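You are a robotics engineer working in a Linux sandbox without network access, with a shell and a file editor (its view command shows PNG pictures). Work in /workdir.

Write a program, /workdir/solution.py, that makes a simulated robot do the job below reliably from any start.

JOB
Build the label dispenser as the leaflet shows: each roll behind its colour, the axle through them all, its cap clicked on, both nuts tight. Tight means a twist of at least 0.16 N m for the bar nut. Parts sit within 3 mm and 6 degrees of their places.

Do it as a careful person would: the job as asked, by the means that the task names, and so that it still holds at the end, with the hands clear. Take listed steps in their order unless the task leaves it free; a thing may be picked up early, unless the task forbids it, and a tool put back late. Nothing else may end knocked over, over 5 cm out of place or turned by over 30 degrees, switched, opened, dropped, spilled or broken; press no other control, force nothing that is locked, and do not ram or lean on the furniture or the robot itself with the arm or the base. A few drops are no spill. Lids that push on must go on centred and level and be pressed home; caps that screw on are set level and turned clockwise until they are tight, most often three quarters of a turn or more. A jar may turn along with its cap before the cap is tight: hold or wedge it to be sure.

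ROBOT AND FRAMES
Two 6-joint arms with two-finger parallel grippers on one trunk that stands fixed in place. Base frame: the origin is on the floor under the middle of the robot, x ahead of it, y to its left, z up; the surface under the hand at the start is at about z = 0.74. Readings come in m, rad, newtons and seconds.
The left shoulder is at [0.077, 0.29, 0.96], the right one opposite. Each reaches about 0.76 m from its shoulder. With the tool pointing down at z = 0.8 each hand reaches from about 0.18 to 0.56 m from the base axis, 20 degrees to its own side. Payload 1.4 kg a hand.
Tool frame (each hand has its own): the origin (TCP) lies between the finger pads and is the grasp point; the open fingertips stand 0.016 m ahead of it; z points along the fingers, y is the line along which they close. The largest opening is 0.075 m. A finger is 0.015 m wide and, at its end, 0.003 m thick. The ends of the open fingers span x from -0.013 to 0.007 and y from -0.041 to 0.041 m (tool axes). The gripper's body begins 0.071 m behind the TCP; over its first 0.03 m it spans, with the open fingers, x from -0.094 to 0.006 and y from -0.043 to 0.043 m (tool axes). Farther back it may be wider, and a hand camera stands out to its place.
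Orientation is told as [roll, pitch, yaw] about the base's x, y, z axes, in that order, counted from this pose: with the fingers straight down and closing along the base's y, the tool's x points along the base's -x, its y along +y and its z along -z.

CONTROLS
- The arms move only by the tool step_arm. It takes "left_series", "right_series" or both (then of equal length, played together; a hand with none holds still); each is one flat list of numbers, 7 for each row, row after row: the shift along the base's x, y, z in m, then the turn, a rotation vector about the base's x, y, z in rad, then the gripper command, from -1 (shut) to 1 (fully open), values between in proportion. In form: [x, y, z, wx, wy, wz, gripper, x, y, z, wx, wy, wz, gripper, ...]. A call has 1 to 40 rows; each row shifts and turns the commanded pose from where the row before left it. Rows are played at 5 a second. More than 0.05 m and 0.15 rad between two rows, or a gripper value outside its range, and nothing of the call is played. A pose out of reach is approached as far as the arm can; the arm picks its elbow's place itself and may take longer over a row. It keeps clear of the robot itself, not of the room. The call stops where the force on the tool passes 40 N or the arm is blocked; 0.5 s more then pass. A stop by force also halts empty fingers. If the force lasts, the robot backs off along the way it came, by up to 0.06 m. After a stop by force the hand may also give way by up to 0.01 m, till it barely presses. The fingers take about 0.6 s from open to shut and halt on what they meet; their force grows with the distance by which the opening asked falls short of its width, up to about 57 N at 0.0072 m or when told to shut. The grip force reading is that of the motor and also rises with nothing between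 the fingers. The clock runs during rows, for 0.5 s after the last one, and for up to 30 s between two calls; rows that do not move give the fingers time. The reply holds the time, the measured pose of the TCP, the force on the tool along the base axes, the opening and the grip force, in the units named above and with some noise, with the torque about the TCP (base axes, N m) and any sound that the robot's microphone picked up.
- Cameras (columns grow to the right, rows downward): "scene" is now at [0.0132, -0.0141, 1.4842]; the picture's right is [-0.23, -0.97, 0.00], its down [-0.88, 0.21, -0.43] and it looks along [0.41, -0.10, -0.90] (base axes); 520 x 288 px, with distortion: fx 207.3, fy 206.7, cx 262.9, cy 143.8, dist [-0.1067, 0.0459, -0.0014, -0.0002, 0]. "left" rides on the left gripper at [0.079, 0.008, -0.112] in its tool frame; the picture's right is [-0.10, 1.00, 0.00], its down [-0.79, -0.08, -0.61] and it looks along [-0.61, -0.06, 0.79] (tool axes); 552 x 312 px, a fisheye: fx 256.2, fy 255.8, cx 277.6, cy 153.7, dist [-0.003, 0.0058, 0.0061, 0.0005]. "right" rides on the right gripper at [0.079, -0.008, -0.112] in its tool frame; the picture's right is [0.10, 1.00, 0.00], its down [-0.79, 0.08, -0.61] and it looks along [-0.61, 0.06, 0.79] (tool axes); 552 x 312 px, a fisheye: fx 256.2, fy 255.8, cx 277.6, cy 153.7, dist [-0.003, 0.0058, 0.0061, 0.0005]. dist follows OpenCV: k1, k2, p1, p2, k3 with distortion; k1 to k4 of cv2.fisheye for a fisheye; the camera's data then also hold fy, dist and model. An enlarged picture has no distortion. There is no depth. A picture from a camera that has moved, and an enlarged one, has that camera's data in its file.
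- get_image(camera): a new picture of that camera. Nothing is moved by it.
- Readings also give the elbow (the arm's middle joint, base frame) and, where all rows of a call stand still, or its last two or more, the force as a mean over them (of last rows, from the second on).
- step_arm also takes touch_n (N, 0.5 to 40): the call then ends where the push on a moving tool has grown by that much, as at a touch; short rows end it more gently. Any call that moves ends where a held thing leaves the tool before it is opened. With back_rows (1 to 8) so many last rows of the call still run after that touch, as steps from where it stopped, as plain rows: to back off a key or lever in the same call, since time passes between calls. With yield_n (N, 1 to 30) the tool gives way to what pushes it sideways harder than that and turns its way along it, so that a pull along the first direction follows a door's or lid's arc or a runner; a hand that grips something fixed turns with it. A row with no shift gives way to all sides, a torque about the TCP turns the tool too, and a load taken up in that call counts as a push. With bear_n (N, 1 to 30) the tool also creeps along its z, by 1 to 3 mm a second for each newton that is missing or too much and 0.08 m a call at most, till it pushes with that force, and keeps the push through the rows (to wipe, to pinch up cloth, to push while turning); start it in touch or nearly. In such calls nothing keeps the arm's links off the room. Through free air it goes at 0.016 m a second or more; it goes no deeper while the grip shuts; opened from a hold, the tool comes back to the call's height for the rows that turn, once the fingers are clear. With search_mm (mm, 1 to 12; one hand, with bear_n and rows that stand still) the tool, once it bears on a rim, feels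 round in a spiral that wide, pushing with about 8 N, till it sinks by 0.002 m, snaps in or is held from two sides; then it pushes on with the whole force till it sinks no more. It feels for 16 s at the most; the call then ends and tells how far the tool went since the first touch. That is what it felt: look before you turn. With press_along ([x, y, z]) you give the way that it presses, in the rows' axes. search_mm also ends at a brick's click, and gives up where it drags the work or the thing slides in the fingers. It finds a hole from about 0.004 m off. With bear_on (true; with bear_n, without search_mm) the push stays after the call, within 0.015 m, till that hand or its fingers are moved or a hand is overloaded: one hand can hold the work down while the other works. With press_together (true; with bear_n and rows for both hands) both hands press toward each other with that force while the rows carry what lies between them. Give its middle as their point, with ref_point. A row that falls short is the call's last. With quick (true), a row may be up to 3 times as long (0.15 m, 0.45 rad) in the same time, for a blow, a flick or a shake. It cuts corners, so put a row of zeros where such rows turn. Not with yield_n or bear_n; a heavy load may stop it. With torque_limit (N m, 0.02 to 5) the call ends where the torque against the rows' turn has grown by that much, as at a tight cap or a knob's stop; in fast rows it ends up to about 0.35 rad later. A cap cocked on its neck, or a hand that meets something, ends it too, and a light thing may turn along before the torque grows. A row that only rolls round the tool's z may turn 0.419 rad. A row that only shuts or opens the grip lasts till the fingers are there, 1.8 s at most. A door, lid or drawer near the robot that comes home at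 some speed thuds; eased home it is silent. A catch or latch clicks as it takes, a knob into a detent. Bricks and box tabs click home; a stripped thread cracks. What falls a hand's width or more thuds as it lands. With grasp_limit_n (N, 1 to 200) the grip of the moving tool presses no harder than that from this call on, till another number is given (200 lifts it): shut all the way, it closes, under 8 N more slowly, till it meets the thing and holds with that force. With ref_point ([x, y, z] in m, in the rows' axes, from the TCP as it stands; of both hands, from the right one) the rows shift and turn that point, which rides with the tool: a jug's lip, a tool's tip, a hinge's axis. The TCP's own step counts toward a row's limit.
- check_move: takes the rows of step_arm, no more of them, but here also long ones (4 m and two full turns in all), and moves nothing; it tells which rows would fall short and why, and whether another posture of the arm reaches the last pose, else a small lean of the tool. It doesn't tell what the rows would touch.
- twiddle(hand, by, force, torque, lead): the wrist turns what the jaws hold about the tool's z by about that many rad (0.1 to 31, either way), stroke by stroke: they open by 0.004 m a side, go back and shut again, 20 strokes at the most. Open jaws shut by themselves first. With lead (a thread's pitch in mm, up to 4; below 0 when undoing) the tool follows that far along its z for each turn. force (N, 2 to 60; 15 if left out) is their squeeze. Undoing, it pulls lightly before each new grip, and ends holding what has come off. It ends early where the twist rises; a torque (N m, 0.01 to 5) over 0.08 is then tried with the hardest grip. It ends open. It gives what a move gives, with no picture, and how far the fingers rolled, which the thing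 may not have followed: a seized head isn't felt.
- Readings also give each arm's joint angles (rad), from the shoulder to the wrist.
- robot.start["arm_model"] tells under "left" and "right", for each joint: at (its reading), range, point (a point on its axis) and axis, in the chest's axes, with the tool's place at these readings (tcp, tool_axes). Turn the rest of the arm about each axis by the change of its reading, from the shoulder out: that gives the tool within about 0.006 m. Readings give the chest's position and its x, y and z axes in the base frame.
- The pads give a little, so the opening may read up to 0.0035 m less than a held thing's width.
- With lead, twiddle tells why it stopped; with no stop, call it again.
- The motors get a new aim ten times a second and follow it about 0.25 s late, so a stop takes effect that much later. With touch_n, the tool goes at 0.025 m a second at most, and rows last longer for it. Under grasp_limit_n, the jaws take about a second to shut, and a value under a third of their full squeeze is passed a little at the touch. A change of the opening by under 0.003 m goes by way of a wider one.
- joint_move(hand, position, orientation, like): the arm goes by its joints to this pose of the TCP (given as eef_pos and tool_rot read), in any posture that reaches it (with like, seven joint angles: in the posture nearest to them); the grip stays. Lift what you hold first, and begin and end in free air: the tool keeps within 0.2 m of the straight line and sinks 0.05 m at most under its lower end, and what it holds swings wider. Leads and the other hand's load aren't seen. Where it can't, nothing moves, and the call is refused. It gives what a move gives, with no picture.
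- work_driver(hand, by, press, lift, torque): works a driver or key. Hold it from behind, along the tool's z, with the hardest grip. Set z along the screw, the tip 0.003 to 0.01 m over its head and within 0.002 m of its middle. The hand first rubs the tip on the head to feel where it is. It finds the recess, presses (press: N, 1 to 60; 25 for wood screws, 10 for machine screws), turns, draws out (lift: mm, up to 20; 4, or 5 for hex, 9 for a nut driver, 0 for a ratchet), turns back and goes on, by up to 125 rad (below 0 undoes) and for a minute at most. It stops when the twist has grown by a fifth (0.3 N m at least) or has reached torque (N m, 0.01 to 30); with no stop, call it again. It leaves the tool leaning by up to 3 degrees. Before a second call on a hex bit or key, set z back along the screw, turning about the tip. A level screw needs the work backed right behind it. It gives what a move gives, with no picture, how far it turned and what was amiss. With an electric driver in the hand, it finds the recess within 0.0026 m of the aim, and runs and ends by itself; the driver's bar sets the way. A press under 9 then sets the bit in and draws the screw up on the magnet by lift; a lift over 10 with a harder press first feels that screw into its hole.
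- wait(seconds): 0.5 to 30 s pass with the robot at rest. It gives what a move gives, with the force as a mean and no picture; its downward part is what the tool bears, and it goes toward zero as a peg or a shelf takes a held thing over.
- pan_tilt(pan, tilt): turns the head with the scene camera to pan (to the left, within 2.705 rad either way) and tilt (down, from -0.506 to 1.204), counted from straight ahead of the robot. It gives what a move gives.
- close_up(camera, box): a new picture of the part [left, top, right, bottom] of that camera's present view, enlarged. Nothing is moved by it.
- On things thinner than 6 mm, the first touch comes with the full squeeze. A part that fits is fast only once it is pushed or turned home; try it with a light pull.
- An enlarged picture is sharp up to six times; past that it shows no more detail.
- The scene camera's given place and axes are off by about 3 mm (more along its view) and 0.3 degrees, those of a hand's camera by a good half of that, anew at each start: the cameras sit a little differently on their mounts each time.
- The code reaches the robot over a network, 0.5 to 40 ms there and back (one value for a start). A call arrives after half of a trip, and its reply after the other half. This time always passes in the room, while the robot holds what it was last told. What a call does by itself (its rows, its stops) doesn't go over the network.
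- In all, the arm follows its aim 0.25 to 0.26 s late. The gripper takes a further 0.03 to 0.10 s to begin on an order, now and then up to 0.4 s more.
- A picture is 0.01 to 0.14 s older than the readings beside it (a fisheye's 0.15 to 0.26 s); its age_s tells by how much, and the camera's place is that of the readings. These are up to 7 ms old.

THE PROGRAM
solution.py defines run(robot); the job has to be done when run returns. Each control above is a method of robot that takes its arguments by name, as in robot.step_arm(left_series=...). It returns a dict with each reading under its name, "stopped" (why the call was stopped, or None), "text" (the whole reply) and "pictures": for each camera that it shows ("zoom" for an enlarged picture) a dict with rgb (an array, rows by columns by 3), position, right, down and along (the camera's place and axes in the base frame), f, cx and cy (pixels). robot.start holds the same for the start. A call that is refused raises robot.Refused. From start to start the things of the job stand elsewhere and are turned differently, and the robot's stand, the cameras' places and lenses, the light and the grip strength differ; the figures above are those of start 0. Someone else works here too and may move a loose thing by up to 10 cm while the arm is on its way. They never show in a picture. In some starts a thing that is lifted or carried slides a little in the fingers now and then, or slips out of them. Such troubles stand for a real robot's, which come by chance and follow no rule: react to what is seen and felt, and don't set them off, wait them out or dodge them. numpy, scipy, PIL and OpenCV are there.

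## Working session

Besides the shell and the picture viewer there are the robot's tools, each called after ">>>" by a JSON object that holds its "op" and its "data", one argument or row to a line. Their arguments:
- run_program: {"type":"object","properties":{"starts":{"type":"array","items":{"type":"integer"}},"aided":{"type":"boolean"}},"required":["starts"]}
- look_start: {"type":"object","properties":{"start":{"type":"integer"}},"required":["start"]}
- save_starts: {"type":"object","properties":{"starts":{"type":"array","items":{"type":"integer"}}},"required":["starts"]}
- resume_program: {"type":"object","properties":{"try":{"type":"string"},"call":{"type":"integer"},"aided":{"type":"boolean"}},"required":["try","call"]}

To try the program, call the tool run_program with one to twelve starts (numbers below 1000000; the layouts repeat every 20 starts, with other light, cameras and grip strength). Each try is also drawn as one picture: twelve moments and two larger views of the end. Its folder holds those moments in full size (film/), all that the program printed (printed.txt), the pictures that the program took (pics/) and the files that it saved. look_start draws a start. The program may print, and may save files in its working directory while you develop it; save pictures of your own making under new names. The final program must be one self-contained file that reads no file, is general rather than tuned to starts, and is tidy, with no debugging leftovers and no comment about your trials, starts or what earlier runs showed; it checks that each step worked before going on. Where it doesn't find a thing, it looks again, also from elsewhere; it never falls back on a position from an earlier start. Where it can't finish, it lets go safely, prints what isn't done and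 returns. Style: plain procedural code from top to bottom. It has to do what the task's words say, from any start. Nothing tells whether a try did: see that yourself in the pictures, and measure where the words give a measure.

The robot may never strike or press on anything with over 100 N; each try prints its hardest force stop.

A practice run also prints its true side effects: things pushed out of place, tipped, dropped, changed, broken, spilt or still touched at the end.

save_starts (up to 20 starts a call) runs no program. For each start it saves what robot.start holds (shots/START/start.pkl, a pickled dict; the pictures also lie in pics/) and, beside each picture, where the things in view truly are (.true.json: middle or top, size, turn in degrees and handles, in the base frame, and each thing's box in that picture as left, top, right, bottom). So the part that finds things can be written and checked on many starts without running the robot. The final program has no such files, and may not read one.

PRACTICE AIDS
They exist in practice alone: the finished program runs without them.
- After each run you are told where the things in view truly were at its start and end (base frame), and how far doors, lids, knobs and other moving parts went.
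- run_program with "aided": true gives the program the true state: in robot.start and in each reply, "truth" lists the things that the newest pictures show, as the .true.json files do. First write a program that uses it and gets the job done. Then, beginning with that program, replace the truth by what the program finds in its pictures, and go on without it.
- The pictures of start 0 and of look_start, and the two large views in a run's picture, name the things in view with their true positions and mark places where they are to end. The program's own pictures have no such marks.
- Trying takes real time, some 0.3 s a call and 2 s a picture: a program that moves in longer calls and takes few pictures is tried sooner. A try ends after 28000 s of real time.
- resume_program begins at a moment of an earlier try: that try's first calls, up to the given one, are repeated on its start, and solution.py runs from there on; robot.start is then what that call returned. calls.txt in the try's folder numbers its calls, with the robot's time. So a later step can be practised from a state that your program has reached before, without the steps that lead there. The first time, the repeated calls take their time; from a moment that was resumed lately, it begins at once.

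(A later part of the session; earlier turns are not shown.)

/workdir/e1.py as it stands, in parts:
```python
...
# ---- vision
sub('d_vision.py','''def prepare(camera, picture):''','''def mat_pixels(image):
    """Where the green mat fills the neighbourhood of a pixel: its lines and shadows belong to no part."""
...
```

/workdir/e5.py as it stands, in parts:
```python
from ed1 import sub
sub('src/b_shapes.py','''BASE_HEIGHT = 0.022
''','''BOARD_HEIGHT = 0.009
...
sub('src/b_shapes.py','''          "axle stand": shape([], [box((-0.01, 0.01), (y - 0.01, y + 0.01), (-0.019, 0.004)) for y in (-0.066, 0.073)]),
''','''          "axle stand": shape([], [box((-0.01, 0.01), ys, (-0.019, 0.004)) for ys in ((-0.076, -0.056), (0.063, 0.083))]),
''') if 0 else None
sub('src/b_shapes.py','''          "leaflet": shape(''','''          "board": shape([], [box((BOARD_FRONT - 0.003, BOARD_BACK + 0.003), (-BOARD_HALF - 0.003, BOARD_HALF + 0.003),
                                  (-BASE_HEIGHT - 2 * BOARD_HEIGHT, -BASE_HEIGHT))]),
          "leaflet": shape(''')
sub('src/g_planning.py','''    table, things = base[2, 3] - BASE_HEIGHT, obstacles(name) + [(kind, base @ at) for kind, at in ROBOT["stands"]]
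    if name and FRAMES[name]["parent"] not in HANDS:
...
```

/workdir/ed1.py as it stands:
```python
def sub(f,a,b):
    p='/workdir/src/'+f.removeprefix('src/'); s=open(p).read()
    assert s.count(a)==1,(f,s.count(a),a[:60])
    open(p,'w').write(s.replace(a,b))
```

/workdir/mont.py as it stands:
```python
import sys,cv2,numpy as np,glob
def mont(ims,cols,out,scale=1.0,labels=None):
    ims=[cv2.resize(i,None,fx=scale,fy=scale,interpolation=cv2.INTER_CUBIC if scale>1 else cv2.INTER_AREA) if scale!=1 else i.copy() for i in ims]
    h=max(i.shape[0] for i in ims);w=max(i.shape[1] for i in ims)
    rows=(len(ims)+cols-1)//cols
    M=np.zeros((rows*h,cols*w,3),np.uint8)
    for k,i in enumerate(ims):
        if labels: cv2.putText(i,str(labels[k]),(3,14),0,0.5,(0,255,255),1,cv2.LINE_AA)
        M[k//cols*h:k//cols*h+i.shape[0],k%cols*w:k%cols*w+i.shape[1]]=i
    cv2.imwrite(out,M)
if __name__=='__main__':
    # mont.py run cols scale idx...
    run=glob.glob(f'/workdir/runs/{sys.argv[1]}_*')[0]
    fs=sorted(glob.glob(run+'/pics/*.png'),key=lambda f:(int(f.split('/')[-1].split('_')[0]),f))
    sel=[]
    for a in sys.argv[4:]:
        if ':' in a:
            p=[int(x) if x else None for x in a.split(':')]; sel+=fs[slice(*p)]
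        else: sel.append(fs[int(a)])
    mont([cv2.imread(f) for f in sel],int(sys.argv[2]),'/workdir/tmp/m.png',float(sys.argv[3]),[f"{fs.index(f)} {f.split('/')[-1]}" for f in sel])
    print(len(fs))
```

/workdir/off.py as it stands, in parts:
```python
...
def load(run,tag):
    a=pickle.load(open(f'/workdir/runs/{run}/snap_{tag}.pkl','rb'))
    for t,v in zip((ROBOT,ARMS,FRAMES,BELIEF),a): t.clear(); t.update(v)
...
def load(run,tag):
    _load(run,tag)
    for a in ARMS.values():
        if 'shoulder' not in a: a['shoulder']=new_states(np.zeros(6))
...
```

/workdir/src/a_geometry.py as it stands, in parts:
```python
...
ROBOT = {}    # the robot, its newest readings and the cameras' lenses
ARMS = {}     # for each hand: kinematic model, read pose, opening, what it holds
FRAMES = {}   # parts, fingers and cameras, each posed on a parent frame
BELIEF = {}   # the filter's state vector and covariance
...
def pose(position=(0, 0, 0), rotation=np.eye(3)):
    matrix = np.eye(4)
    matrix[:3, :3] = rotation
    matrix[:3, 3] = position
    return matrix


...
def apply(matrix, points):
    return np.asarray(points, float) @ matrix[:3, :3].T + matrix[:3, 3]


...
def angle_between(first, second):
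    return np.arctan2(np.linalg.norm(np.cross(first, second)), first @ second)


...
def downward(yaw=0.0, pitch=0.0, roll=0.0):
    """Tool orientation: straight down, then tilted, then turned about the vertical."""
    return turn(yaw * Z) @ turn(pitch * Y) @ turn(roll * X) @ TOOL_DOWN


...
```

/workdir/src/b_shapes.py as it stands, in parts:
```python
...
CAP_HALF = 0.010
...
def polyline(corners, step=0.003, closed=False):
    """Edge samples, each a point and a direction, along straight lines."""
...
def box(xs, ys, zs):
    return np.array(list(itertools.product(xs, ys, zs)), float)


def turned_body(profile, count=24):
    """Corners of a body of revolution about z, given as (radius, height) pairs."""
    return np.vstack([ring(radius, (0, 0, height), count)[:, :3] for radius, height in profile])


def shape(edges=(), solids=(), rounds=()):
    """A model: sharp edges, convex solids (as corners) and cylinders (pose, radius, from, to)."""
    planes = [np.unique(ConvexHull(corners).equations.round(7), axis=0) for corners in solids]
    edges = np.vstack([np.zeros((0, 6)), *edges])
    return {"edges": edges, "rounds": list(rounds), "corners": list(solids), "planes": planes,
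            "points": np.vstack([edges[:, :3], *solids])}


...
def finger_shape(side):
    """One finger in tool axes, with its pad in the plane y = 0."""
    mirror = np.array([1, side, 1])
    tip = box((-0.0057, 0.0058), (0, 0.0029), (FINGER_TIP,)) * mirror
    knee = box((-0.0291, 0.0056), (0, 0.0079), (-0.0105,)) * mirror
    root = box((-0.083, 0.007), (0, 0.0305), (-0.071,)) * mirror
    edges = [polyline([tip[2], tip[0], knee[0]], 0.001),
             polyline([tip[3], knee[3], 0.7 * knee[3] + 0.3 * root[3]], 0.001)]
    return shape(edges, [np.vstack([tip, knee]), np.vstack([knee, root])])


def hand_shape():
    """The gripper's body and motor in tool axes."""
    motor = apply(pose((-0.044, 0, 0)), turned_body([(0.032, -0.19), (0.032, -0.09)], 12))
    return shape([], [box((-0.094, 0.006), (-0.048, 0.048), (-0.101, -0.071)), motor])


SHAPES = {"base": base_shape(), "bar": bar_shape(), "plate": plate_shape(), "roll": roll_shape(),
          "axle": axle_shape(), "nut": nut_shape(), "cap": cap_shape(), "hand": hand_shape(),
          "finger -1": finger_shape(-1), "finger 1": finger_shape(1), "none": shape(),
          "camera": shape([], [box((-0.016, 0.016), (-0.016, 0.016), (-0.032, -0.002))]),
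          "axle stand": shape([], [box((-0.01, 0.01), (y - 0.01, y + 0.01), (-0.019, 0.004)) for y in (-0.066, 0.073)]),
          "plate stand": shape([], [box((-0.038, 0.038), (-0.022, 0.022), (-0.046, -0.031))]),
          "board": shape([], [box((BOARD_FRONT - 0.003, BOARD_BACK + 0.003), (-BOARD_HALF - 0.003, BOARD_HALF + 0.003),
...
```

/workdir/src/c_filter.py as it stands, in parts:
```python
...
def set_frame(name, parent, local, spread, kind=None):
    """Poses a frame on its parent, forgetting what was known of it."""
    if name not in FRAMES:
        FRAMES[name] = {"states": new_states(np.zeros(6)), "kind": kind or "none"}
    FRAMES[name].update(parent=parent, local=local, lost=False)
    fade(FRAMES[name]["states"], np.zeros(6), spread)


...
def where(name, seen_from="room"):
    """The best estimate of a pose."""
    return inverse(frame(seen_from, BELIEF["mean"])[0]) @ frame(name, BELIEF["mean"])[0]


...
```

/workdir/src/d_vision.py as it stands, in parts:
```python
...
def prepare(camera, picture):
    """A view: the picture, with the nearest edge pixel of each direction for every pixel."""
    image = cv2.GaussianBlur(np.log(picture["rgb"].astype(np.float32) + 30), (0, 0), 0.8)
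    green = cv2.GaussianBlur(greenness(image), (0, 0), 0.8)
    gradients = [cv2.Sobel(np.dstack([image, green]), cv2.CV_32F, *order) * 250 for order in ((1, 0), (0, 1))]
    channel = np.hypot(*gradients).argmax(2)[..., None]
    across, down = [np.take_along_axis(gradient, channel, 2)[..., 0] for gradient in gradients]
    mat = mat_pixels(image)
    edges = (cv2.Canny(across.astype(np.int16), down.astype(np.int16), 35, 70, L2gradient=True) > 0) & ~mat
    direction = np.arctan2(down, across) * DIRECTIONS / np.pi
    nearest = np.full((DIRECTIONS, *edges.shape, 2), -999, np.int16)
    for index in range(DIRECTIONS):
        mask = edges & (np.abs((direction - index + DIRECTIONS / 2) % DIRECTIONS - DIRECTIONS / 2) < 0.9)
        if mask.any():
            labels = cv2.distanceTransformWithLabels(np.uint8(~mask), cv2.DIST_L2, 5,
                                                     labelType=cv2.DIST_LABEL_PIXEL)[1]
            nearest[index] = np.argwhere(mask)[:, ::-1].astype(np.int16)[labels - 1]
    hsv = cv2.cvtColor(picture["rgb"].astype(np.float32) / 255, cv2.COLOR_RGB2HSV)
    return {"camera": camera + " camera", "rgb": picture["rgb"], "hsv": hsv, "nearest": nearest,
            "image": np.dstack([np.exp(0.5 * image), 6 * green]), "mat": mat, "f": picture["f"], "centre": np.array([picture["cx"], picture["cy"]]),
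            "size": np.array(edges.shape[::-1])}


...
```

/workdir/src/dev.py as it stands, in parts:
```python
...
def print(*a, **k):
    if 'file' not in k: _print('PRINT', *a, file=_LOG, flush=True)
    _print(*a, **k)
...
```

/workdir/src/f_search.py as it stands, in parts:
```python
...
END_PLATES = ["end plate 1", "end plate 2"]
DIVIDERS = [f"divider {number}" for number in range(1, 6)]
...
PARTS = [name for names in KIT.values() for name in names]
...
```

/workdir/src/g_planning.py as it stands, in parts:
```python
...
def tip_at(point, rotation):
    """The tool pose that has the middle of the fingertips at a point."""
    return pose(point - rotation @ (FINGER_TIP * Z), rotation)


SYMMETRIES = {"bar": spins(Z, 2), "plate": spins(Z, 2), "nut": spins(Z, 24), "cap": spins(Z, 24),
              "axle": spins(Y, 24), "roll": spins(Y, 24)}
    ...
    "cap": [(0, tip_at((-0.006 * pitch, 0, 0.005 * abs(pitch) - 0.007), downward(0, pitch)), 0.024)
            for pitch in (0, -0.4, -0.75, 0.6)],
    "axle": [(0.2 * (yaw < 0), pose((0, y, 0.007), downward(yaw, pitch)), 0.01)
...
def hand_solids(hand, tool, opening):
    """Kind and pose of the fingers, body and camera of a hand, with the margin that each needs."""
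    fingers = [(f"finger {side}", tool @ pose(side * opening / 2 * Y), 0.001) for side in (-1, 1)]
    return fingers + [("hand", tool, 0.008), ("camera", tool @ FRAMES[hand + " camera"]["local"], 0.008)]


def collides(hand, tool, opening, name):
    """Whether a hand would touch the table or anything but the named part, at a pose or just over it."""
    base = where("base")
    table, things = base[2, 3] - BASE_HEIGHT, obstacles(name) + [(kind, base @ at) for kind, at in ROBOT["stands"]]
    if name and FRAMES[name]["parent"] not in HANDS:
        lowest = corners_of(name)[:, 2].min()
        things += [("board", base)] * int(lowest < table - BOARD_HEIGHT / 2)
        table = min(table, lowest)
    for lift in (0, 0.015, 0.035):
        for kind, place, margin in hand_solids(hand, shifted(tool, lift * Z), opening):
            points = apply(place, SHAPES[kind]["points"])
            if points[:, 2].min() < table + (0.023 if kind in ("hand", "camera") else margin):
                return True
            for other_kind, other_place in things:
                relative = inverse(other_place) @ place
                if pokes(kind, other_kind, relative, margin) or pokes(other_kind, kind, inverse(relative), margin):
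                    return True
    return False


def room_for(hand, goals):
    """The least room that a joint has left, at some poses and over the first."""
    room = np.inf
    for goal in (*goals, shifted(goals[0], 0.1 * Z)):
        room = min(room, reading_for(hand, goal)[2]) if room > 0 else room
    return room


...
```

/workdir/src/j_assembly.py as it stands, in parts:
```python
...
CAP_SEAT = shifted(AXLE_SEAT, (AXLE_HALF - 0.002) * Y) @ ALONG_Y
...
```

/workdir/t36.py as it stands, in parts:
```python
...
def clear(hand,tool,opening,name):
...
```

```bash
cd /workdir && cat src/dev.py build.py ed1.py ex.sh
```

```text
# ---- development hooks
import time as _time, pickle as _pickle, os as _os
np.set_printoptions(precision=2, suppress=True, linewidth=200)
_LOG = open('log.txt', 'w')
_T0 = _time.time()
_N = {'calls': 0, 'fit': 0}
def log(*a):
    print(*a, file=_LOG, flush=True)
def mm(v):
    v = np.asarray(v, float)
    return np.r_[v[:3] * 1e3, np.degrees(v[3:])].round(2)
def pm(T):
    return mm(difference(T, pose()))
class _Counted:
    def __init__(s, robot): s._r = robot; s.start = robot.start; s.Refused = robot.Refused
    def __getattr__(s, k):
        f = getattr(s._r, k)
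        def g(**kw):
            r = f(**kw); _N['calls'] += 1
            if 'truth' in r: ROBOT['truth'] = r['truth']
            if k not in ('close_up', 'get_image'):
                h = kw.get('hand') or ('left' if 'left_series' in kw else 'right')
                extra = [l for l in r['text'].split('\n') if not l.startswith(('t:', 'left_', 'right_', 'chest', 'head pan', 'left joints', 'right joints'))]
                n = len(kw.get(h + '_series', [])) // 7
                tot = np.reshape(kw.get(h + '_series', [0] * 7), (-1, 7)).sum(0)
                log(f"#{_N['calls']} t={r.get('t')} {k} {h} n={n} d={mm(tot[:6])}", {a: b for a, b in kw.items() if 'series' not in a and a != 'hand'} or '', 'p', r.get(h + '_eef_pos'), 'F', r.get(h + '_wrist_force'), 'M', r.get(h + '_moment'), 'gap', r.get(h + '_finger_gap'), ' | '.join(extra))
            return r
        return g
_set_up = set_up
def set_up(robot):
    _set_up(_Counted(robot))
_fit = fit
def overlay(view, name, poses, col, im):
    px = expected_edges(view, name, poses)[0]
    for u, v in px: cv2.circle(im, (int(u * 16), int(v * 16)), 14, col, -1, cv2.LINE_AA, 4)
    return im
_os.makedirs('fits', exist_ok=True); _os.makedirs('dump', exist_ok=True)
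def dump(name, views, a):
    for v in views:
        if 'id' not in v:
            v['id'] = _N['view'] = _N.get('view', 0) + 1
            cv2.imwrite(f"dump/v{v['id']}.png", v['rgb'][..., ::-1], [cv2.IMWRITE_PNG_COMPRESSION, 1])
    used = np.flatnonzero(sum(np.abs(frame(n, BELIEF['mean'])[1]).sum(0) for n in [name, 'base'] + [v['camera'] for v in views]))
    _pickle.dump((name, a, [{k: v[k] for k in ('id', 'f', 'centre', 'camera')} for v in views], ARMS, FRAMES, BELIEF['mean'], used, BELIEF['cov'][np.ix_(used, used)]), open(f"dump/f{_N['fit'] + 1}.pkl", 'wb'))
def fit(name, views, *a, **k):
    before = all_poses(BELIEF['mean']); FRAMES[name].pop('match', None); t0 = _time.time()
    big = views[0]['size'].max() > 1000
    if not big: dump(name, views, a)
    ok = _fit(name, views, *a, **k)
    after = all_poses(BELIEF['mean']); _N['fit'] += 1
    m = FRAMES[name].get('match', {})
    c = views[0]['camera']
    d = difference(before[c] @ inverse(after[c]) @ after[name], before[name])
    log(f"   fit{_N['fit']} {name} {[v['camera'][0] for v in views]} {'ok' if ok else 'FAIL'}", ' '.join(f'{b:.3g}' for b in m.values()), 'moved', mm(d).round(1))
    for i, v in enumerate(views if ok or not big else []):
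        if big and _N.get('big') == (name, round(ok, 1)): continue
        _N['big'] = name, round(ok, 1)
        im = np.ascontiguousarray(v['rgb'][..., ::-1])
        overlay(v, name, after, (0, 255, 0) if ok else (0, 0, 255), im)
        cv2.imwrite(f"fits/{_N['fit']:04d}_{i}.jpg", im)
    return ok
def snap(tag):
    ROBOT['ncalls'] = _N['calls']
    _pickle.dump(({k: v for k, v in ROBOT.items() if k != 'robot'}, ARMS, FRAMES, BELIEF), open(f'snap_{tag}.pkl', 'wb'))
    log('SNAP', tag, 'call', _N['calls'], 'wall', round(_time.time() - _T0), 'cpu', round(_time.process_time()))
def restore(robot, path):
    a, b, c, d = _pickle.load(open(path, 'rb'))
    for t, v in ((ROBOT, a), (ARMS, b), (FRAMES, c), (BELIEF, d)):
        t.clear(); t.update(v)
    ROBOT['robot'] = _Counted(robot)
    if 'stands' not in ROBOT:
        W = pose((0.085, -0.004, -0.003)); ROBOT['stands'] = [('axle stand', W)] + [('plate stand', pose((-0.025, 0.184 + 0.037 * k, 0.024))) for k in range(7)]
    _N['calls'] = ROBOT.get('ncalls', 0)
def truth_parts(robot):
    T = robot.start['truth']
    bar = [t for t in T if t['name'] == 'guide bar'][0]['centre']
    O = np.array([bar[0] - 0.137, bar[1], 0.771])
    set_frame('base', 'room', pose(O), [0.003, 0.003, 0.003, 1e-4, 1e-4, 0.01], 'base')
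    n = 0
    for t in sorted(T, key=lambda t: t['centre'][1]):
        c = np.array(t['centre']) - O; s = [0.002, 0.002, 0.001, 0.01, 0.01, 0.01]
        if t['name'] in ('divider', 'end plate'):
            n += 1; set_frame(f'plate {n}', 'base', pose(c + 0.008 * Z), s, 'plate'); FRAMES[f'plate {n}']['dark'] = t['name'] == 'end plate'
        elif 'roll' in t['name']: set_frame(t['name'].split()[0] + ' roll', 'base', pose(c), s, 'roll')
        else:
            k = {'axle': 'axle', 'guide bar': 'bar', 'axle cap': 'cap'}[t['name']]; set_frame(k, 'base', pose(c), s, k)


KEEP = []
def keepv(tag, v):
    KEEP.append((tag, {k: v[k] for k in ('rgb', 'f', 'centre', 'camera')}, all_poses(BELIEF['mean']), {h: ARMS[h]['gap'] for h in HANDS}))
    _pickle.dump(KEEP, open('keep.pkl', 'wb'))


_nudge = nudge
def nudge(hand, goal, *a, **k):
    return _nudge(hand, goal, *a, **k)
def _wrap(fn):
    def g(*a, **k):
        t = _time.time()
        def sh(x): return pm(x) if isinstance(x, np.ndarray) and x.shape == (4, 4) else x if isinstance(x, (str, float, int)) else '.'
        log('>>', fn.__name__, *[sh(x) for x in a])
        r = fn(*a, **k)
        if fn.__name__ == 'plan_route': log('   plan', r['hand'], round(r['cost'], 2), 'relay' in r, 'from', pm(r['start'] @ r['grip'] @ pose(rotation=TOOL_DOWN)), 'to', pm(where('base') @ r['end'] @ r['grip'] @ pose(rotation=TOOL_DOWN)), round(_time.time() - t, 1))
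        if fn.__name__ in ('feel_along', 'steer', 'press_cap'): log('  ', fn.__name__, '->', round(r * 1e3, 2) if fn.__name__ == 'steer' else r)
        return r
    return g
for _f in ('plan_route', 'take', 'feed_axle', 'place', 'feel_along', 'steer', 'leave', 'put_in', 'screw_on', 'watch', 'find', 'withdraw', 'stand_down', 'start_axle', 'push_axle_home', 'click_cap', 'press_cap', 'calibrate', 'survey', 'put_back'):
    if _f in globals(): globals()[_f] = _wrap(globals()[_f])
_check_hold = check_hold
def check_hold(hand, seat, *a, **k):
    _check_hold(hand, seat, *a, **k)
    log('      at', mm(difference(where(ARMS[hand]['holds'], 'base'), seat)))
_sits = sits
def sits(name, seat, *a):
    r = _sits(name, seat, *a); log('   sits', name, r, mm(difference(where(name, 'base'), seat))); return r

def tr(pic=True):
    if 'truth' not in ROBOT and 'truth' not in ROBOT['robot'].start: return
    if pic: ROBOT['robot'].get_image(camera='scene')
    T = ROBOT['truth']; y0 = ROBOT.get('y0', 0.0)
    def row(sel, off):
        out = []
        for t in sorted(T, key=lambda t: -t['centre'][1]):
            if sel(t['name']):
                y = (t['centre'][1] - y0) * 1e3
                out.append(f"{(y - off + 17) % 34 - 17:+.0f}/{(t['centre'][2] * 1e3) % 100:.0f}/{t['tilt']}")
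        return ' '.join(out)
    log('   TRUE plates', row(lambda n: n in ('divider', 'end plate'), 0), ' rolls', row(lambda n: 'roll' in n, 17), [(t['name'], t['centre'], t['tilt']) for t in T if 'axle' in t['name']])
    if 'axle' in FRAMES: log('      est axle', pm(where('axle', 'base')))


_persist = persist
def persist(step, *a):
    r = _persist(step, *a)
    ROBOT['nstep'] = ROBOT.get('nstep', 0) + 1
    if ROBOT['nstep'] in (10, 16, 17, 18): tr()
    snap(f"s{ROBOT['nstep']}")
    return r
_survey = survey
def survey():
    T = ROBOT['robot'].start.get('truth')
    _survey()
    ROBOT['y0'] = round(where('base')[1, 3] / 0.05) * 0.05
    log('BASE', pm(where('base')))
    for n in PARTS: log('PART', n, FRAMES[n]['lost'], pm(where(n, 'base')))
    snap('s0')
_print = print
def print(*a, **k):
    if 'file' not in k: _print('PRINT', *a, file=_LOG, flush=True)
    _print(*a, **k)
def resume(robot, path):
    restore(robot, path)
    to_do = ROBOT['steps'][ROBOT.get('nstep', 0):]
    return [(s[0], globals()[s[1]], *s[2:]) for s in to_do]
_steps = steps
def steps():
    r = _steps()
    names = {id(v): k for k, v in globals().items() if not k.startswith('_')}
    ROBOT['steps'] = [(s[0], names[id(s[1])], *s[2:]) for s in r]
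    snap('s0')
    return r
import sys,glob
# build.py [exp.py] [--final]
parts=sorted(glob.glob('/workdir/src/[a-z]_*.py'))
s=''.join(open(p).read() for p in parts)
if '--final' not in sys.argv:
    s+='\n\n'+open('/workdir/src/dev.py').read()
    for a in sys.argv[1:]: s+=open(a).read()
else: s=s.rstrip()+'\n'
compile(s,'solution.py','exec')
open('/workdir/solution.py','w').write(s)
def sub(f,a,b):
    p='/workdir/src/'+f.removeprefix('src/'); s=open(p).read()
    assert s.count(a)==1,(f,s.count(a),a[:60])
    open(p,'w').write(s.replace(a,b))
#!/bin/bash
# ex.sh run from to [grep -v pattern]   compact log excerpt
sed -n "$2,$3p" runs/$1/log.txt | grep -v "${4:-fit.* base .* ok}" | sed -E 's/step_arm //; s/ +/ /g; s/\[ /[/g; s/ \]/]/g; s/-?0\. /0 /g; s/-?0\.\]/0]/g; s/ M \[[^]]*\]//; s/ t=[0-9.]*//; s/, /,/g' | cut -c1-${5:-150}
```

```bash
cd /workdir && cp -r src src_bak6 && cat t37.py t26.py t36.py; cat lint.py
```

```text
exec(open('off.py').read())
K=pickle.load(open('runs/026_start3/keep.pkl','rb')); ims=[]
for t,v,P,g in K:
    im=np.ascontiguousarray((np.clip((v['rgb'][...,::-1]/255.)**0.5,0,1)*255).astype(np.uint8)); s=1.5
    im=cv2.resize(im,None,fx=s,fy=s,interpolation=cv2.INTER_CUBIC)
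    print(t,'eye in tool',apply(inverse(P['left']),P[v['camera']][:3,3]))
    for fr,kind in (('left body','hand'),('left camera','camera'),('left finger 1','finger 1'),('left finger -1','finger -1')):
        for c in SHAPES[kind]['corners']:
            px=project(v,apply(inverse(P[v['camera']])@P[fr],c))*s
            cv2.polylines(im,[cv2.convexHull(px.astype(np.int32))],True,(0,0,255),1)
    ims.append(im)
mont([ims[0],ims[2]],2,'tmp/m.png')
# planning sweep: t26.py seed0 seed1 kinds
exec(open('off.py').read())
LAY={(0.332,-0.1),(0.332,-0.05),(0.332,0),(0.332,-0.15),(0.382,-0.05),(0.382,-0.1),(0.382,-0.15),(0.382,0),(0.432,-0.1),(0.432,-0.05),(0.432,0),(0.432,0.05)}
kinds=sys.argv[3].split(',')
if len(sys.argv)>4: exec(sys.argv[4])
for seed in range(int(sys.argv[1]),int(sys.argv[2])):
  for W in sorted(LAY):
    rng=np.random.default_rng([seed,int(W[0]*1e3),int(W[1]*1e3)+500])
    load('023_start35','s0')
    rel={n:where(n,'base') for n in PARTS}
    for a in ARMS.values():
        BELIEF['mean'][a['offset']]=rng.normal(size=6)*JOINT_OFFSET; BELIEF['mean'][a['shoulder']]=rng.normal(size=6)*SHOULDER_ERROR
    set_frame('base','room',pose((*W,0.771)),np.zeros(6))
    for grp in (ROLLS,END_PLATES+DIVIDERS):
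        ps=[rel[n] for n in grp]
        for n,k in zip(grp,rng.permutation(len(grp))): rel[n]=ps[k]
    rel['cap'][:2,3]=rng.uniform(0.08,0.12),rng.uniform(0.15,0.28)
    for n in NUTS:
        while True:
            p=np.array([rng.uniform(0.08,0.22),rng.uniform(0.27,0.46)])
            if min(np.linalg.norm(p-rel[m][:2,3]) for m in ('cap',NUTS[0]) if m!=n)>0.06 and np.hypot(p[0]+W[0]-0.077,p[1]+W[1]-0.29)<0.56: break
        rel[n][:2,3]=p
    for n in PARTS: set_frame(n,'base',rel[n],np.zeros(6))
    ROBOT['stands']=[(FRAMES[n]['kind']+' stand',rel[n]) for n in DIVIDERS+END_PLATES+['axle']]
    out=[];t0=time.time()
    for st in steps():
        fn=st[1].__name__
        if fn=='put_in': name,seat=st[2:4]; relays=st[4] if len(st)>4 else (); kw=(GRIPS[FRAMES[name]['kind']],HANDS,0.0)
        elif fn=='screw_on':
            name,hand=st[2:]; stud=STUDS[hand]; seat=shifted(stud,NUT_START*Z); relays=[shifted(stud,(y-stud[1,3])*Y) for y in (0,0.04,-0.04,0.08,-0.08)]; kw=(GRIPS['nut'][:1],[hand],0.0)
        elif fn=='push_axle_home': name='axle'; seat=shifted(SLOTS[-1],-(AXLE_HALF+0.008)*Y); relays=(); kw=(GRIPS['axle'],['right'],FIRST_FEED+0.003)
        else: name='cap'; seat=CAP_SEAT; relays=(); kw=(GRIPS['cap'],['left'],0.0)
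        if FRAMES[name]['kind'] in kinds or 'all' in kinds:
            s=name[0]+name[-1]+':'
            try:
                for _ in range(3):
                    p=plan_route(name,seat,free(relays),*kw)
                    s+=f"{p['hand'][0]}{p['cost']:.1f}"
                    if 'relay' not in p: break
                    set_frame(name,'base',p['end'],np.zeros(6)); s+='>'
                else: s+='LOOP!!'
            except Trouble: s+='FAIL!!(%.0f,%.0f)'%tuple(where(name,'base')[:2,3]*1e3)
            def gi(p,k): return [i for i,g in enumerate(GRIPS[k]) if g[1] is p['grip']]
            if name=='axle' and 'FAIL' not in s:
                s+=str(gi(p,'axle')); now=shifted(seat,FIRST_FEED*Y); set_frame('axle','base',now,np.zeros(6))
                try:
                    p=plan_route('axle',now,(),GRIPS['knob'],['right'],AXLE_SEAT[1,3]-now[1,3]); t=where('base')@p['end']@p['grip']
                    s+=f" knob{p['cost']:.1f}{gi(p,'knob')} room {room_for('right',[t]):.2f} {room_for('right',[shifted(t,(AXLE_SEAT[1,3]-now[1,3])*Y)]):.2f} tilt {angle_between(t[:3,2],-Z):.2f}"
                except Trouble: s+=' knobFAIL!!'
            if name.startswith('nut'): s+='/%d'%sum(reading_for(hand,over_stud(hand,yaw,0))[2]>0.2 for yaw in np.arange(3,-3,-0.13))
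            out.append(s)
        set_frame(name,'base',AXLE_SEAT if name=='axle' else seat,np.zeros(6))
    print(seed,W,' '.join(out),f'{time.time()-t0:.0f}s',flush=True)
exec(open('/workdir/rp.py').read())
def clear(hand,tool,opening,name):
    base=where('base'); out=[]
    things=[(o,e['kind'],where(o)) for o,e in FRAMES.items() if o!=name and e['kind'] in OBSTACLES and not e['lost']]+[(k,k,base@at) for k,at in stands]
    for kind,place,margin in hand_solids(hand,tool,opening):
        best=(9,None)
        for o,ok,op in things:
            rel=inverse(op)@place
            for a,b,r in ((kind,ok,rel),(ok,kind,inverse(rel))):
                P=apply(r,SHAPES[a]['points'])
                d=min((P@pl[:,:3].T+pl[:,3]).max(1).min() for pl in SHAPES[b]['planes'])
                if d<best[0]: best=(d,o)
        out.append(f"{kind}:{best[1]} {best[0]*1e3:.0f} (low {(apply(place,SHAPES[kind]['points'])[:,2].min()-base[2,3])*1e3:.0f})")
    return out
if __name__=='__main__' and sys.argv[0].endswith('t36.py'):
  for spec in sys.argv[1:]:
    run,n=spec.split('/'); load(run,'s0'); stands=ROBOT['stands']
    name,views,a=replay(run,int(n)); h=FRAMES[name]['parent']
    print(spec,name,pm(where(name,'base')),'tool',where(h,'base')[:3,3]*1e3,'z',where(h,'base')[:3,2],'x',where(h,'base')[:3,0])
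    print('  ',clear(h,where(h),ARMS[h]['gap'],name)); print('   joints',(apply(inverse(where('base')),chain(h,ARMS[h]['angles'])[2])*1e3).round().tolist(),ARMS[h]['angles'])
    print('   axle',pm(where('axle','base')))
import builtins,symtable,re
src=open('/workdir/solution.py').read()
t=symtable.symtable(src,'s','exec')
g={s.get_name() for s in t.get_symbols() if s.is_assigned() or s.is_imported() or s.is_namespace()}
def walk(x):
    for s in x.get_symbols():
        if s.is_global() and s.is_referenced() and s.get_name() not in g and not hasattr(builtins,s.get_name()): print('UNDEF',s.get_name(),x.get_name())
    for c in x.get_children(): walk(c)
walk(t)
main=src.split('# ---- development hooks')[0]
for n in g:
    if len(re.findall(r'\b'+n+r'\b',main))==1 and n!='run': print('UNUSED',n)
for i,l in enumerate(main.split('\n')):
    if len(l)>120: print('LONG',i+1,len(l))
```

View /workdir/tmp/m.png

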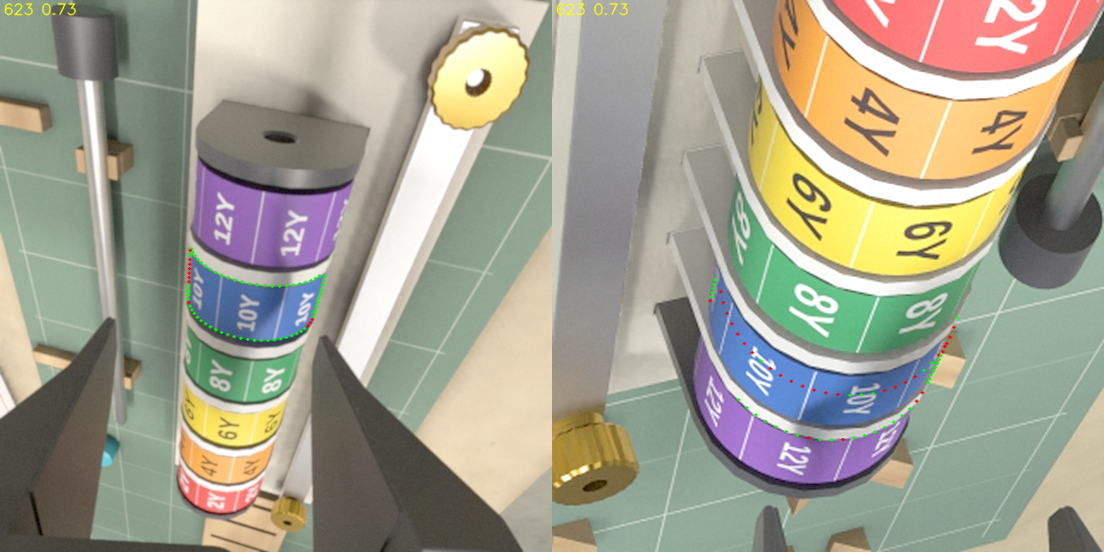

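```bash
cd /workdir && cat > e6.py <<'EOF'
from ed1 import sub
sub('b_shapes.py','''    root = box((-0.083, 0.007), (0, 0.0305), (-0.071,)) * mirror
    edges = [polyline([tip[2], tip[0], knee[0]], 0.001),
             polyline([tip[3], knee[3], 0.7 * knee[3] + 0.3 * root[3]], 0.001)]
    return shape(edges, [np.vstack([tip, knee]), np.vstack([knee, root])])
''','''    waist = box((-0.057, 0.0062), (0, 0.0182), (-0.038,)) * mirror
    flare = box((-0.088, 0.0065), (0, 0.0235), (-0.05,)) * mirror
    root = box((-0.088, 0.007), (0, 0.0305), (-0.071,)) * mirror
    edges = [polyline([tip[2], tip[0], knee[0]], 0.001),
             polyline([tip[3], knee[3], 0.7 * knee[3] + 0.3 * root[3]], 0.001)]
    return shape(edges, [np.vstack([tip, knee]), np.vstack([knee, waist]), np.vstack([waist, flare, root])])
''')
sub('b_shapes.py','''    """The gripper's body and motor in tool axes."""
    motor = apply(pose((-0.044, 0, 0)), turned_body([(0.032, -0.19), (0.032, -0.09)], 12))
    return shape([], [box((-0.094, 0.006), (-0.048, 0.048), (-0.101, -0.071)), motor])
''','''    """The gripper's body, its motor and the fingers' heels in tool axes."""
    motor = apply(pose((-0.044, 0, 0)), turned_body([(0.032, -0.19), (0.032, -0.09)], 12))
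    heels = box((-0.09, -0.07), (-0.036, 0.036), (-0.071, -0.05))
    return shape([], [box((-0.094, 0.006), (-0.048, 0.048), (-0.101, -0.071)), motor, heels])
''')
sub('b_shapes.py','''box((-0.016, 0.016), (-0.016, 0.016), (-0.032, -0.002))''','''box((-0.012, 0.012), (-0.012, 0.012), (-0.028, -0.002))''')
sub('b_shapes.py','''          "axle stand": shape([], [box((-0.01, 0.01), (y - 0.01, y + 0.01), (-0.019, 0.004)) for y in (-0.066, 0.073)]),
''','''          "axle stand": shape([], [box((-0.01, 0.01), ys, (-0.019, 0.004))
                                   for ys in ((-0.076, -0.056), (0.063, 0.083))]),
''')
sub('g_planning.py','(0.023 if kind in ("hand", "camera") else margin)','(0.018 if kind in ("hand", "camera") else margin)')
sub('g_planning.py','for pitch in (0, -0.4, -0.75, 0.6)],','for pitch in (0, -0.4, -0.75, -0.85, 0.6)],')
sub('d_vision.py','''            "image": np.dstack([np.exp(0.5 * image), 6 * green]), "mat": mat, "f": picture["f"], "centre": np.array([picture["cx"], picture["cy"]]),
            "size": np.array(edges.shape[::-1])}''','''            "image": np.dstack([np.exp(0.5 * image), 6 * green]), "mat": mat, "f": picture["f"],
            "centre": np.array([picture["cx"], picture["cy"]]), "size": np.array(edges.shape[::-1])}''')
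EOF
python e6.py && python build.py && python lint.py && OMP_NUM_THREADS=1 python t37.py && (OMP_NUM_THREADS=1 timeout 550 python t26.py 0 2 cap,axle > tmp/sw0.txt 2>&1 & OMP_NUM_THREADS=1 timeout 550 python t26.py 2 4 cap,axle > tmp/sw1.txt 2>&1; wait; cat tmp/sw0.txt tmp/sw1.txt)
```

```text
UNUSED pm
hand0 eye in tool [-0.03 -0.36 -0.1 ]
hand1 eye in tool [ 0.37 -0.12 -0.58]
hand2 eye in tool [ 0.36 -0.03 -0.1 ]
hand3 eye in tool [ 0.12  0.37 -0.58]
0 (0.332, -0.15) ae:r0.9[9] knob0.3[2] room 0.52 0.53 tilt 0.00 cp:FAIL!!(83,221) 2s
0 (0.332, -0.1) ae:r1.0[2] knob0.7[3] room 0.51 0.40 tilt 0.30 cp:FAIL!!(117,201) 2s
0 (0.332, -0.05) ae:r0.7[2] knob0.9[3] room 0.61 0.31 tilt 0.30 cp:l3.3 2s
0 (0.332, 0) ae:r0.5[2] knob1.2[3] room 0.26 0.27 tilt 0.40 cp:l1.8 1s
0 (0.382, -0.15) ae:r0.8[9] knob0.5[2] room 0.75 0.56 tilt 0.26 cp:FAIL!!(95,165) 2s
0 (0.382, -0.1) ae:r0.9[2] knob0.7[3] room 0.53 0.39 tilt 0.30 cp:FAIL!!(107,214) 2s
0 (0.382, -0.05) ae:r0.5[2] knob1.0[3] room 0.52 0.28 tilt 0.30 cp:l2.7 2s
0 (0.382, 0) ae:r0.5[2] knob1.4[3] room 0.31 0.20 tilt 0.40 cp:l2.2 2s
0 (0.432, -0.1) ae:r1.2[9] knob0.6[3] room 0.68 0.53 tilt 0.40 cp:FAIL!!(84,151) 2s
0 (0.432, -0.05) ae:r1.6[2] knob0.7[3] room 0.51 0.37 tilt 0.30 cp:l2.7 2s
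0 (0.432, 0) ae:r2.0[1] knob1.1[3] room 0.34 0.29 tilt 0.30 cp:l1.8 2s
0 (0.432, 0.05) ae:r2.0[0] knob1.3[3] room 0.44 0.20 tilt 0.30 cp:l1.8 2s
1 (0.332, -0.15) ae:r1.0[9] knob0.5[2] room 0.55 0.45 tilt 0.26 cp:FAIL!!(96,164) 2s
1 (0.332, -0.1) ae:r1.3[9] knob0.6[2] room 0.44 0.36 tilt 0.00 cp:FAIL!!(109,223) 2s
1 (0.332, -0.05) ae:r0.6[2] knob1.0[3] room 0.64 0.28 tilt 0.30 cp:l3.4 2s
1 (0.332, 0) ae:r0.6[2] knob1.2[3] room 0.49 0.19 tilt 0.30 cp:l1.8 1s
1 (0.382, -0.15) ae:r1.0[9] knob0.3[2] room 0.53 0.48 tilt 0.00 cp:FAIL!!(115,271) 2s
1 (0.382, -0.1) ae:r1.1[9] knob0.3[2] room 0.51 0.45 tilt 0.00 cp:FAIL!!(94,232) 2s
1 (0.382, -0.05) ae:r0.6[2] knob0.9[3] room 0.57 0.31 tilt 0.30 cp:l3.4 2s
1 (0.382, 0) ae:r0.7[2] knob1.5[0] room 0.58 0.84 tilt 0.75 cp:l2.0 2s
1 (0.432, -0.1) ae:r1.4[9] knob0.6[3] room 0.62 0.49 tilt 0.40 cp:FAIL!!(90,253) 2s
1 (0.432, -0.05) ae:r1.5[9] knob0.7[3] room 0.69 0.43 tilt 0.40 cp:l2.4 2s
1 (0.432, 0) ae:r2.2[9] knob1.0[3] room 0.46 0.27 tilt 0.30 cp:l2.0 2s
1 (0.432, 0.05) ae:r1.3[0] knob1.5[0] room 0.77 0.88 tilt 0.75 cp:l1.8 1s
2 (0.332, -0.15) ae:r0.8[9] knob0.3[2] room 0.45 0.47 tilt 0.00 cp:FAIL!!(83,267) 2s
2 (0.332, -0.1) ae:r1.2[9] knob0.3[2] room 0.46 0.41 tilt 0.00 cp:FAIL!!(103,258) 2s
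2 (0.332, -0.05) ae:r1.2[2] knob0.5[3] room 0.51 0.51 tilt 0.30 cp:l2.8 2s
2 (0.332, 0) ae:r0.5[2] knob1.0[3] room 0.50 0.28 tilt 0.30 cp:l1.8 2s
2 (0.382, -0.15) ae:r0.9[9] knob0.3[2] room 0.56 0.52 tilt 0.00 cp:FAIL!!(96,208) 2s
2 (0.382, -0.1) ae:r1.1[2] knob0.5[3] room 0.47 0.48 tilt 0.30 cp:FAIL!!(106,274) 2s
2 (0.382, -0.05) ae:r0.8[2] knob0.7[3] room 0.44 0.39 tilt 0.30 cp:l2.6 2s
2 (0.382, 0) ae:r0.5[2] knob1.3[3] room 0.45 0.22 tilt 0.40 cp:l2.0 2s
2 (0.432, -0.1) ae:r1.3[9] knob0.6[3] room 0.73 0.48 tilt 0.40 cp:l3.2 2s
2 (0.432, -0.05) ae:r1.4[2] knob0.6[3] room 0.45 0.41 tilt 0.30 cp:l2.4 2s
2 (0.432, 0) ae:r1.4[1] knob1.1[3] room 0.49 0.23 tilt 0.30 cp:l2.1 2s
2 (0.432, 0.05) ae:r1.7[0] knob1.5[0] room 0.66 0.81 tilt 0.75 cp:l1.8 2s
3 (0.332, -0.15) ae:r1.3[9] knob0.5[3] room 0.46 0.56 tilt 0.30 cp:FAIL!!(98,191) 2s
3 (0.332, -0.1) ae:r1.1[9] knob0.5[3] room 0.55 0.56 tilt 0.30 cp:FAIL!!(97,275) 2s
3 (0.332, -0.05) ae:r0.7[2] knob0.8[3] room 0.48 0.33 tilt 0.30 cp:FAIL!!(98,246) 2s
3 (0.332, 0) ae:r0.5[2] knob1.1[3] room 0.50 0.24 tilt 0.30 cp:l1.8 1s
3 (0.382, -0.15) ae:r1.0[9] knob0.3[2] room 0.45 0.46 tilt 0.00 cp:FAIL!!(83,208) 2s
3 (0.382, -0.1) ae:r1.2[9] knob0.5[2] room 0.49 0.40 tilt 0.00 cp:FAIL!!(98,264) 2s
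3 (0.382, -0.05) ae:r1.5[2] knob0.6[3] room 0.61 0.44 tilt 0.40 cp:l2.8 2s
3 (0.382, 0) ae:r0.6[2] knob1.4[3] room 0.44 0.16 tilt 0.30 cp:l2.0 1s
3 (0.432, -0.1) ae:r1.3[9] knob0.6[3] room 0.62 0.52 tilt 0.40 cp:FAIL!!(106,200) 2s
3 (0.432, -0.05) ae:r1.9[9] knob0.9[3] room 0.62 0.35 tilt 0.40 cp:l2.8 2s
3 (0.432, 0) ae:r2.2[9] knob1.1[3] room 0.42 0.27 tilt 0.30 cp:l1.9 2s
3 (0.432, 0.05) ae:r1.4[0] knob1.5[0] room 0.60 0.80 tilt 0.75 cp:l1.8 2s
```

```bash
cd /workdir && cat off.py | head -30; cat > t38.py <<'EOF'
exec(open('t36.py').read())
import itertools
for W in [(0.332,-0.15),(0.332,-0.1),(0.382,-0.15),(0.432,-0.1)]:
    load('023_start35','s0')
    rel={n:where(n,'base') for n in PARTS}
    for a in ARMS.values(): BELIEF['mean'][a['offset']]=0; BELIEF['mean'][a['shoulder']]=0
    set_frame('base','room',pose((*W,0.771)),np.zeros(6))
    stands=ROBOT['stands']=[(FRAMES[n]['kind']+' stand',rel[n]) for n in DIVIDERS+END_PLATES+['axle']]
    for n in PARTS:
        set_frame(n,'base',rel[n],np.zeros(6)); FRAMES[n]['lost']= n!='cap'
    print(W)
    for pitch in (-0.75,-0.85,-0.95,0.5,0.6,0.7):
        grip=tip_at((-0.006 * pitch, 0, 0.005 * abs(pitch) - 0.007), downward(0, pitch))
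        row=[]
        for k,sym in enumerate(SYMMETRIES['cap']):
            tool=where('base')@CAP_SEAT@sym@grip
            tilt=angle_between(tool[:3,2],-Z)
            if tilt<1.25:
                room=room_for('left',[tool])
                c=min(float(s.split()[-3]) for s in clear('left',tool,0.024,'cap'))
                low=min(float(s.split()[-1][:-1]) for s in clear('left',tool,0.024,'cap')[2:])
                if room>-0.1: row.append(f"{k}:t{tilt:.2f} r{room:.2f} c{c:.0f} l{low:.0f}")
        pick=pose((0,0,CAP_HALF))@grip
        lows=[apply(pl,SHAPES[k]['points'])[:,2].min()*1e3 for k,pl,m in hand_solids('left',pick,0.032)]
        print('  ',pitch,'pick low',np.round(lows),' | '.join(row))
EOF
OMP_NUM_THREADS=1 python t38.py
```

```text
# offline harness: load library + snapshot + tiles
import pickle,glob,sys,time,os
import numpy as np
for p in sorted(glob.glob('/workdir/src/[a-z]_*.py')): exec(open(p).read())
from mont import mont
np.set_printoptions(precision=2,suppress=True,linewidth=200)
def log(*a): print(*a)
def mm(v):
    v=np.asarray(v,float); return np.r_[v[:3]*1e3,np.degrees(v[3:])].round(2)
def pm(T): return mm(difference(T,pose()))
def load(run,tag):
    a=pickle.load(open(f'/workdir/runs/{run}/snap_{tag}.pkl','rb'))
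    for t,v in zip((ROBOT,ARMS,FRAMES,BELIEF),a): t.clear(); t.update(v)
def asview(v): return prepare(v['camera'].split()[0],dict(rgb=v['rgb'],f=v['f'],cx=v['centre'][0],cy=v['centre'][1]))

_load=load
def load(run,tag):
    _load(run,tag)
    for a in ARMS.values():
        if 'shoulder' not in a: a['shoulder']=new_states(np.zeros(6))
def put_arm(h,goal):
    r,ang,room=reading_for(h,goal); ARMS[h].update(read=r,angles=ang)
def tiles_of(run):
    import json
    out=[]
    for f in sorted(glob.glob(f'/workdir/runs/{run}/pics/*_zoom.png'),key=lambda f:int(f.split('/')[-1].split('_')[0])):
        j=json.load(open(f[:-4]+'.json'))
        if j['position'][2]<1.3: break
        out.append(dict(rgb=cv2.imread(f)[...,::-1].copy(),f=j['f'],cx=j['cx'],cy=j['cy']))
    return out
(0.332, -0.15)
   -0.75 pick low [ 3.  3. 66. 35.] 2:t1.22 r-0.07 c-7 l-19 | 3:t1.07 r0.01 c-6 l-14
   -0.85 pick low [ 3.  3. 60. 20.] 2:t1.19 r-0.01 c-4 l-13 | 3:t1.01 r-0.00 c1 l-6
   -0.95 pick low [ 3.  3. 53.  5.] 2:t1.15 r0.06 c0 l-7 | 3:t0.96 r-0.03 c9 l1 | 9:t0.96 r-0.10 c9 l1
   0.5 pick low [  3.   3.  20. 155.] 15:t1.22 r0.17 c13 l9 | 16:t1.14 r0.49 c12 l5 | 17:t1.09 r0.61 c10 l3 | 18:t1.07 r0.75 c10 l3 | 19:t1.09 r0.61 c7 l-0 | 20:t1.14 r0.48 c4 l-3 | 21:t1.22 r0.35 c4 l-3
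   0.6 pick low [  3.   3.   9. 156.] 15:t1.16 r0.30 c13 l21 | 16:t1.06 r0.52 c14 l20 | 17:t0.99 r0.65 c16 l19 | 18:t0.97 r0.81 c17 l20 | 19:t0.99 r0.68 c16 l16 | 20:t1.06 r0.53 c14 l12 | 21:t1.16 r0.39 c13 l9
   0.7 pick low [ -0.  -0.  -1. 156.] 14:t1.24 r0.04 c5 l12 | 15:t1.10 r0.43 c13 l29 | 16:t0.98 r0.56 c14 l33 | 17:t0.90 r0.71 c16 l35 | 18:t0.87 r0.88 c17 l36 | 19:t0.90 r0.75 c16 l32 | 20:t0.98 r0.59 c14 l26 | 21:t1.10 r0.45 c13 l21 | 22:t1.24 r0.14 c13 l12
(0.332, -0.1)
   -0.75 pick low [ 3.  3. 66. 35.] 3:t1.07 r0.10 c-6 l-14 | 4:t0.94 r0.01 c-3 l-10 | 5:t0.85 r-0.05 c3 l-4 | 6:t0.82 r-0.09 c12 l4 | 7:t0.85 r-0.10 c11 l-4 | 8:t0.94 r-0.07 c5 l-10 | 9:t1.07 r-0.00 c-6 l-14 | 10:t1.22 r0.08 c-7 l-19
   -0.85 pick low [ 3.  3. 60. 20.] 3:t1.01 r0.08 c1 l-6 | 4:t0.86 r-0.00 c6 l-1 | 5:t0.76 r-0.06 c13 l6 | 6:t0.72 r-0.08 c17 l15 | 7:t0.76 r-0.07 c15 l6 | 8:t0.86 r-0.04 c10 l-1 | 9:t1.01 r0.04 c2 l-6 | 10:t1.19 r-0.05 c-1 l-13
   -0.95 pick low [ 3.  3. 53.  5.] 3:t0.96 r0.05 c9 l1 | 4:t0.79 r-0.03 c13 l8 | 5:t0.67 r-0.07 c14 l16 | 6:t0.62 r-0.08 c17 l25 | 7:t0.67 r-0.06 c14 l16 | 8:t0.79 r-0.01 c13 l8 | 9:t0.96 r0.06 c9 l1
   0.5 pick low [  3.   3.  20. 155.] 15:t1.22 r0.08 c13 l9 | 16:t1.14 r0.37 c12 l5 | 17:t1.09 r0.50 c10 l3 | 18:t1.07 r0.66 c10 l3 | 19:t1.09 r0.54 c7 l-0 | 20:t1.14 r0.43 c4 l-3 | 21:t1.22 r0.32 c4 l-3
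   0.6 pick low [  3.   3.   9. 156.] 15:t1.16 r0.20 c13 l21 | 16:t1.06 r0.39 c14 l20 | 17:t0.99 r0.53 c16 l19 | 18:t0.97 r0.71 c17 l20 | 19:t0.99 r0.62 c16 l16 | 20:t1.06 r0.50 c14 l12 | 21:t1.16 r0.39 c13 l9
   0.7 pick low [ -0.  -0.  -1. 156.] 15:t1.10 r0.30 c13 l29 | 16:t0.98 r0.42 c14 l33 | 17:t0.90 r0.58 c16 l35 | 18:t0.87 r0.77 c17 l36 | 19:t0.90 r0.70 c16 l32 | 20:t0.98 r0.57 c14 l26 | 21:t1.10 r0.36 c13 l21 | 22:t1.24 r-0.04 c13 l12
(0.382, -0.15)
   -0.75 pick low [ 3.  3. 66. 35.] 2:t1.22 r0.11 c-7 l-19 | 3:t1.07 r0.07 c-6 l-14 | 4:t0.94 r-0.04 c-3 l-10 | 10:t1.22 r-0.01 c-7 l-19
   -0.85 pick low [ 3.  3. 60. 20.] 2:t1.19 r0.15 c-4 l-13 | 3:t1.01 r0.06 c1 l-6 | 4:t0.86 r-0.04 c6 l-1 | 9:t1.01 r-0.06 c2 l-6
   -0.95 pick low [ 3.  3. 53.  5.] 2:t1.15 r0.16 c0 l-7 | 3:t0.96 r0.03 c9 l1 | 4:t0.79 r-0.06 c13 l8 | 8:t0.79 r-0.10 c13 l8
   0.5 pick low [  3.   3.  20. 155.] 15:t1.22 r0.33 c13 l9 | 16:t1.14 r0.64 c12 l5 | 17:t1.09 r0.80 c10 l3 | 18:t1.07 r0.70 c10 l3 | 19:t1.09 r0.57 c7 l-0 | 20:t1.14 r0.45 c4 l-3 | 21:t1.22 r0.33 c4 l-3
   0.6 pick low [  3.   3.   9. 156.] 15:t1.16 r0.43 c13 l21 | 16:t1.06 r0.69 c14 l20 | 17:t0.99 r0.84 c16 l19 | 18:t0.97 r0.78 c17 l20 | 19:t0.99 r0.64 c16 l16 | 20:t1.06 r0.51 c14 l12 | 21:t1.16 r0.39 c13 l9
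   0.7 pick low [ -0.  -0.  -1. 156.] 14:t1.24 r0.15 c5 l12 | 15:t1.10 r0.54 c13 l29 | 16:t0.98 r0.72 c14 l33 | 17:t0.90 r0.89 c16 l35 | 18:t0.87 r0.87 c17 l36 | 19:t0.90 r0.72 c16 l32 | 20:t0.98 r0.58 c14 l26 | 21:t1.10 r0.23 c13 l21
(0.432, -0.1)
   -0.75 pick low [ 3.  3. 66. 35.] 2:t1.22 r0.23 c-7 l-19 | 3:t1.07 r0.19 c-6 l-14 | 4:t0.94 r0.12 c-3 l-10 | 5:t0.85 r0.07 c3 l-4 | 6:t0.82 r0.04 c12 l4 | 7:t0.85 r0.04 c11 l-4 | 8:t0.94 r0.06 c5 l-10
   -0.85 pick low [ 3.  3. 60. 20.] 2:t1.19 r0.24 c-4 l-13 | 3:t1.01 r0.18 c1 l-6 | 4:t0.86 r0.11 c6 l-1 | 5:t0.76 r0.07 c13 l6 | 6:t0.72 r0.05 c17 l15 | 7:t0.76 r0.05 c15 l6 | 8:t0.86 r0.09 c10 l-1
   -0.95 pick low [ 3.  3. 53.  5.] 2:t1.15 r0.26 c0 l-7 | 3:t0.96 r0.16 c9 l1 | 4:t0.79 r0.10 c13 l8 | 5:t0.67 r0.06 c14 l16 | 6:t0.62 r0.05 c17 l25 | 7:t0.67 r0.06 c14 l16 | 8:t0.79 r0.10 c13 l8 | 9:t0.96 r-0.07 c9 l1
   0.5 pick low [  3.   3.  20. 155.] 15:t1.22 r0.45 c13 l9 | 16:t1.14 r0.75 c12 l5 | 17:t1.09 r0.69 c10 l3 | 18:t1.07 r0.59 c10 l3 | 19:t1.09 r0.50 c7 l-0 | 20:t1.14 r0.41 c4 l-3 | 21:t1.22 r0.21 c4 l-3
   0.6 pick low [  3.   3.   9. 156.] 15:t1.16 r0.53 c13 l21 | 16:t1.06 r0.76 c14 l20 | 17:t0.99 r0.79 c16 l19 | 18:t0.97 r0.69 c17 l20 | 19:t0.99 r0.58 c16 l16 | 20:t1.06 r0.42 c14 l12 | 21:t1.16 r-0.07 c13 l9
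   0.7 pick low [ -0.  -0.  -1. 156.] 14:t1.24 r0.19 c5 l12 | 15:t1.10 r0.60 c13 l29 | 16:t0.98 r0.78 c14 l33 | 17:t0.90 r0.90 c16 l35 | 18:t0.87 r0.78 c17 l36 | 19:t0.90 r0.65 c16 l32 | 20:t0.98 r0.24 c14 l26 | 21:t1.10 r-0.05 c13 l21
```

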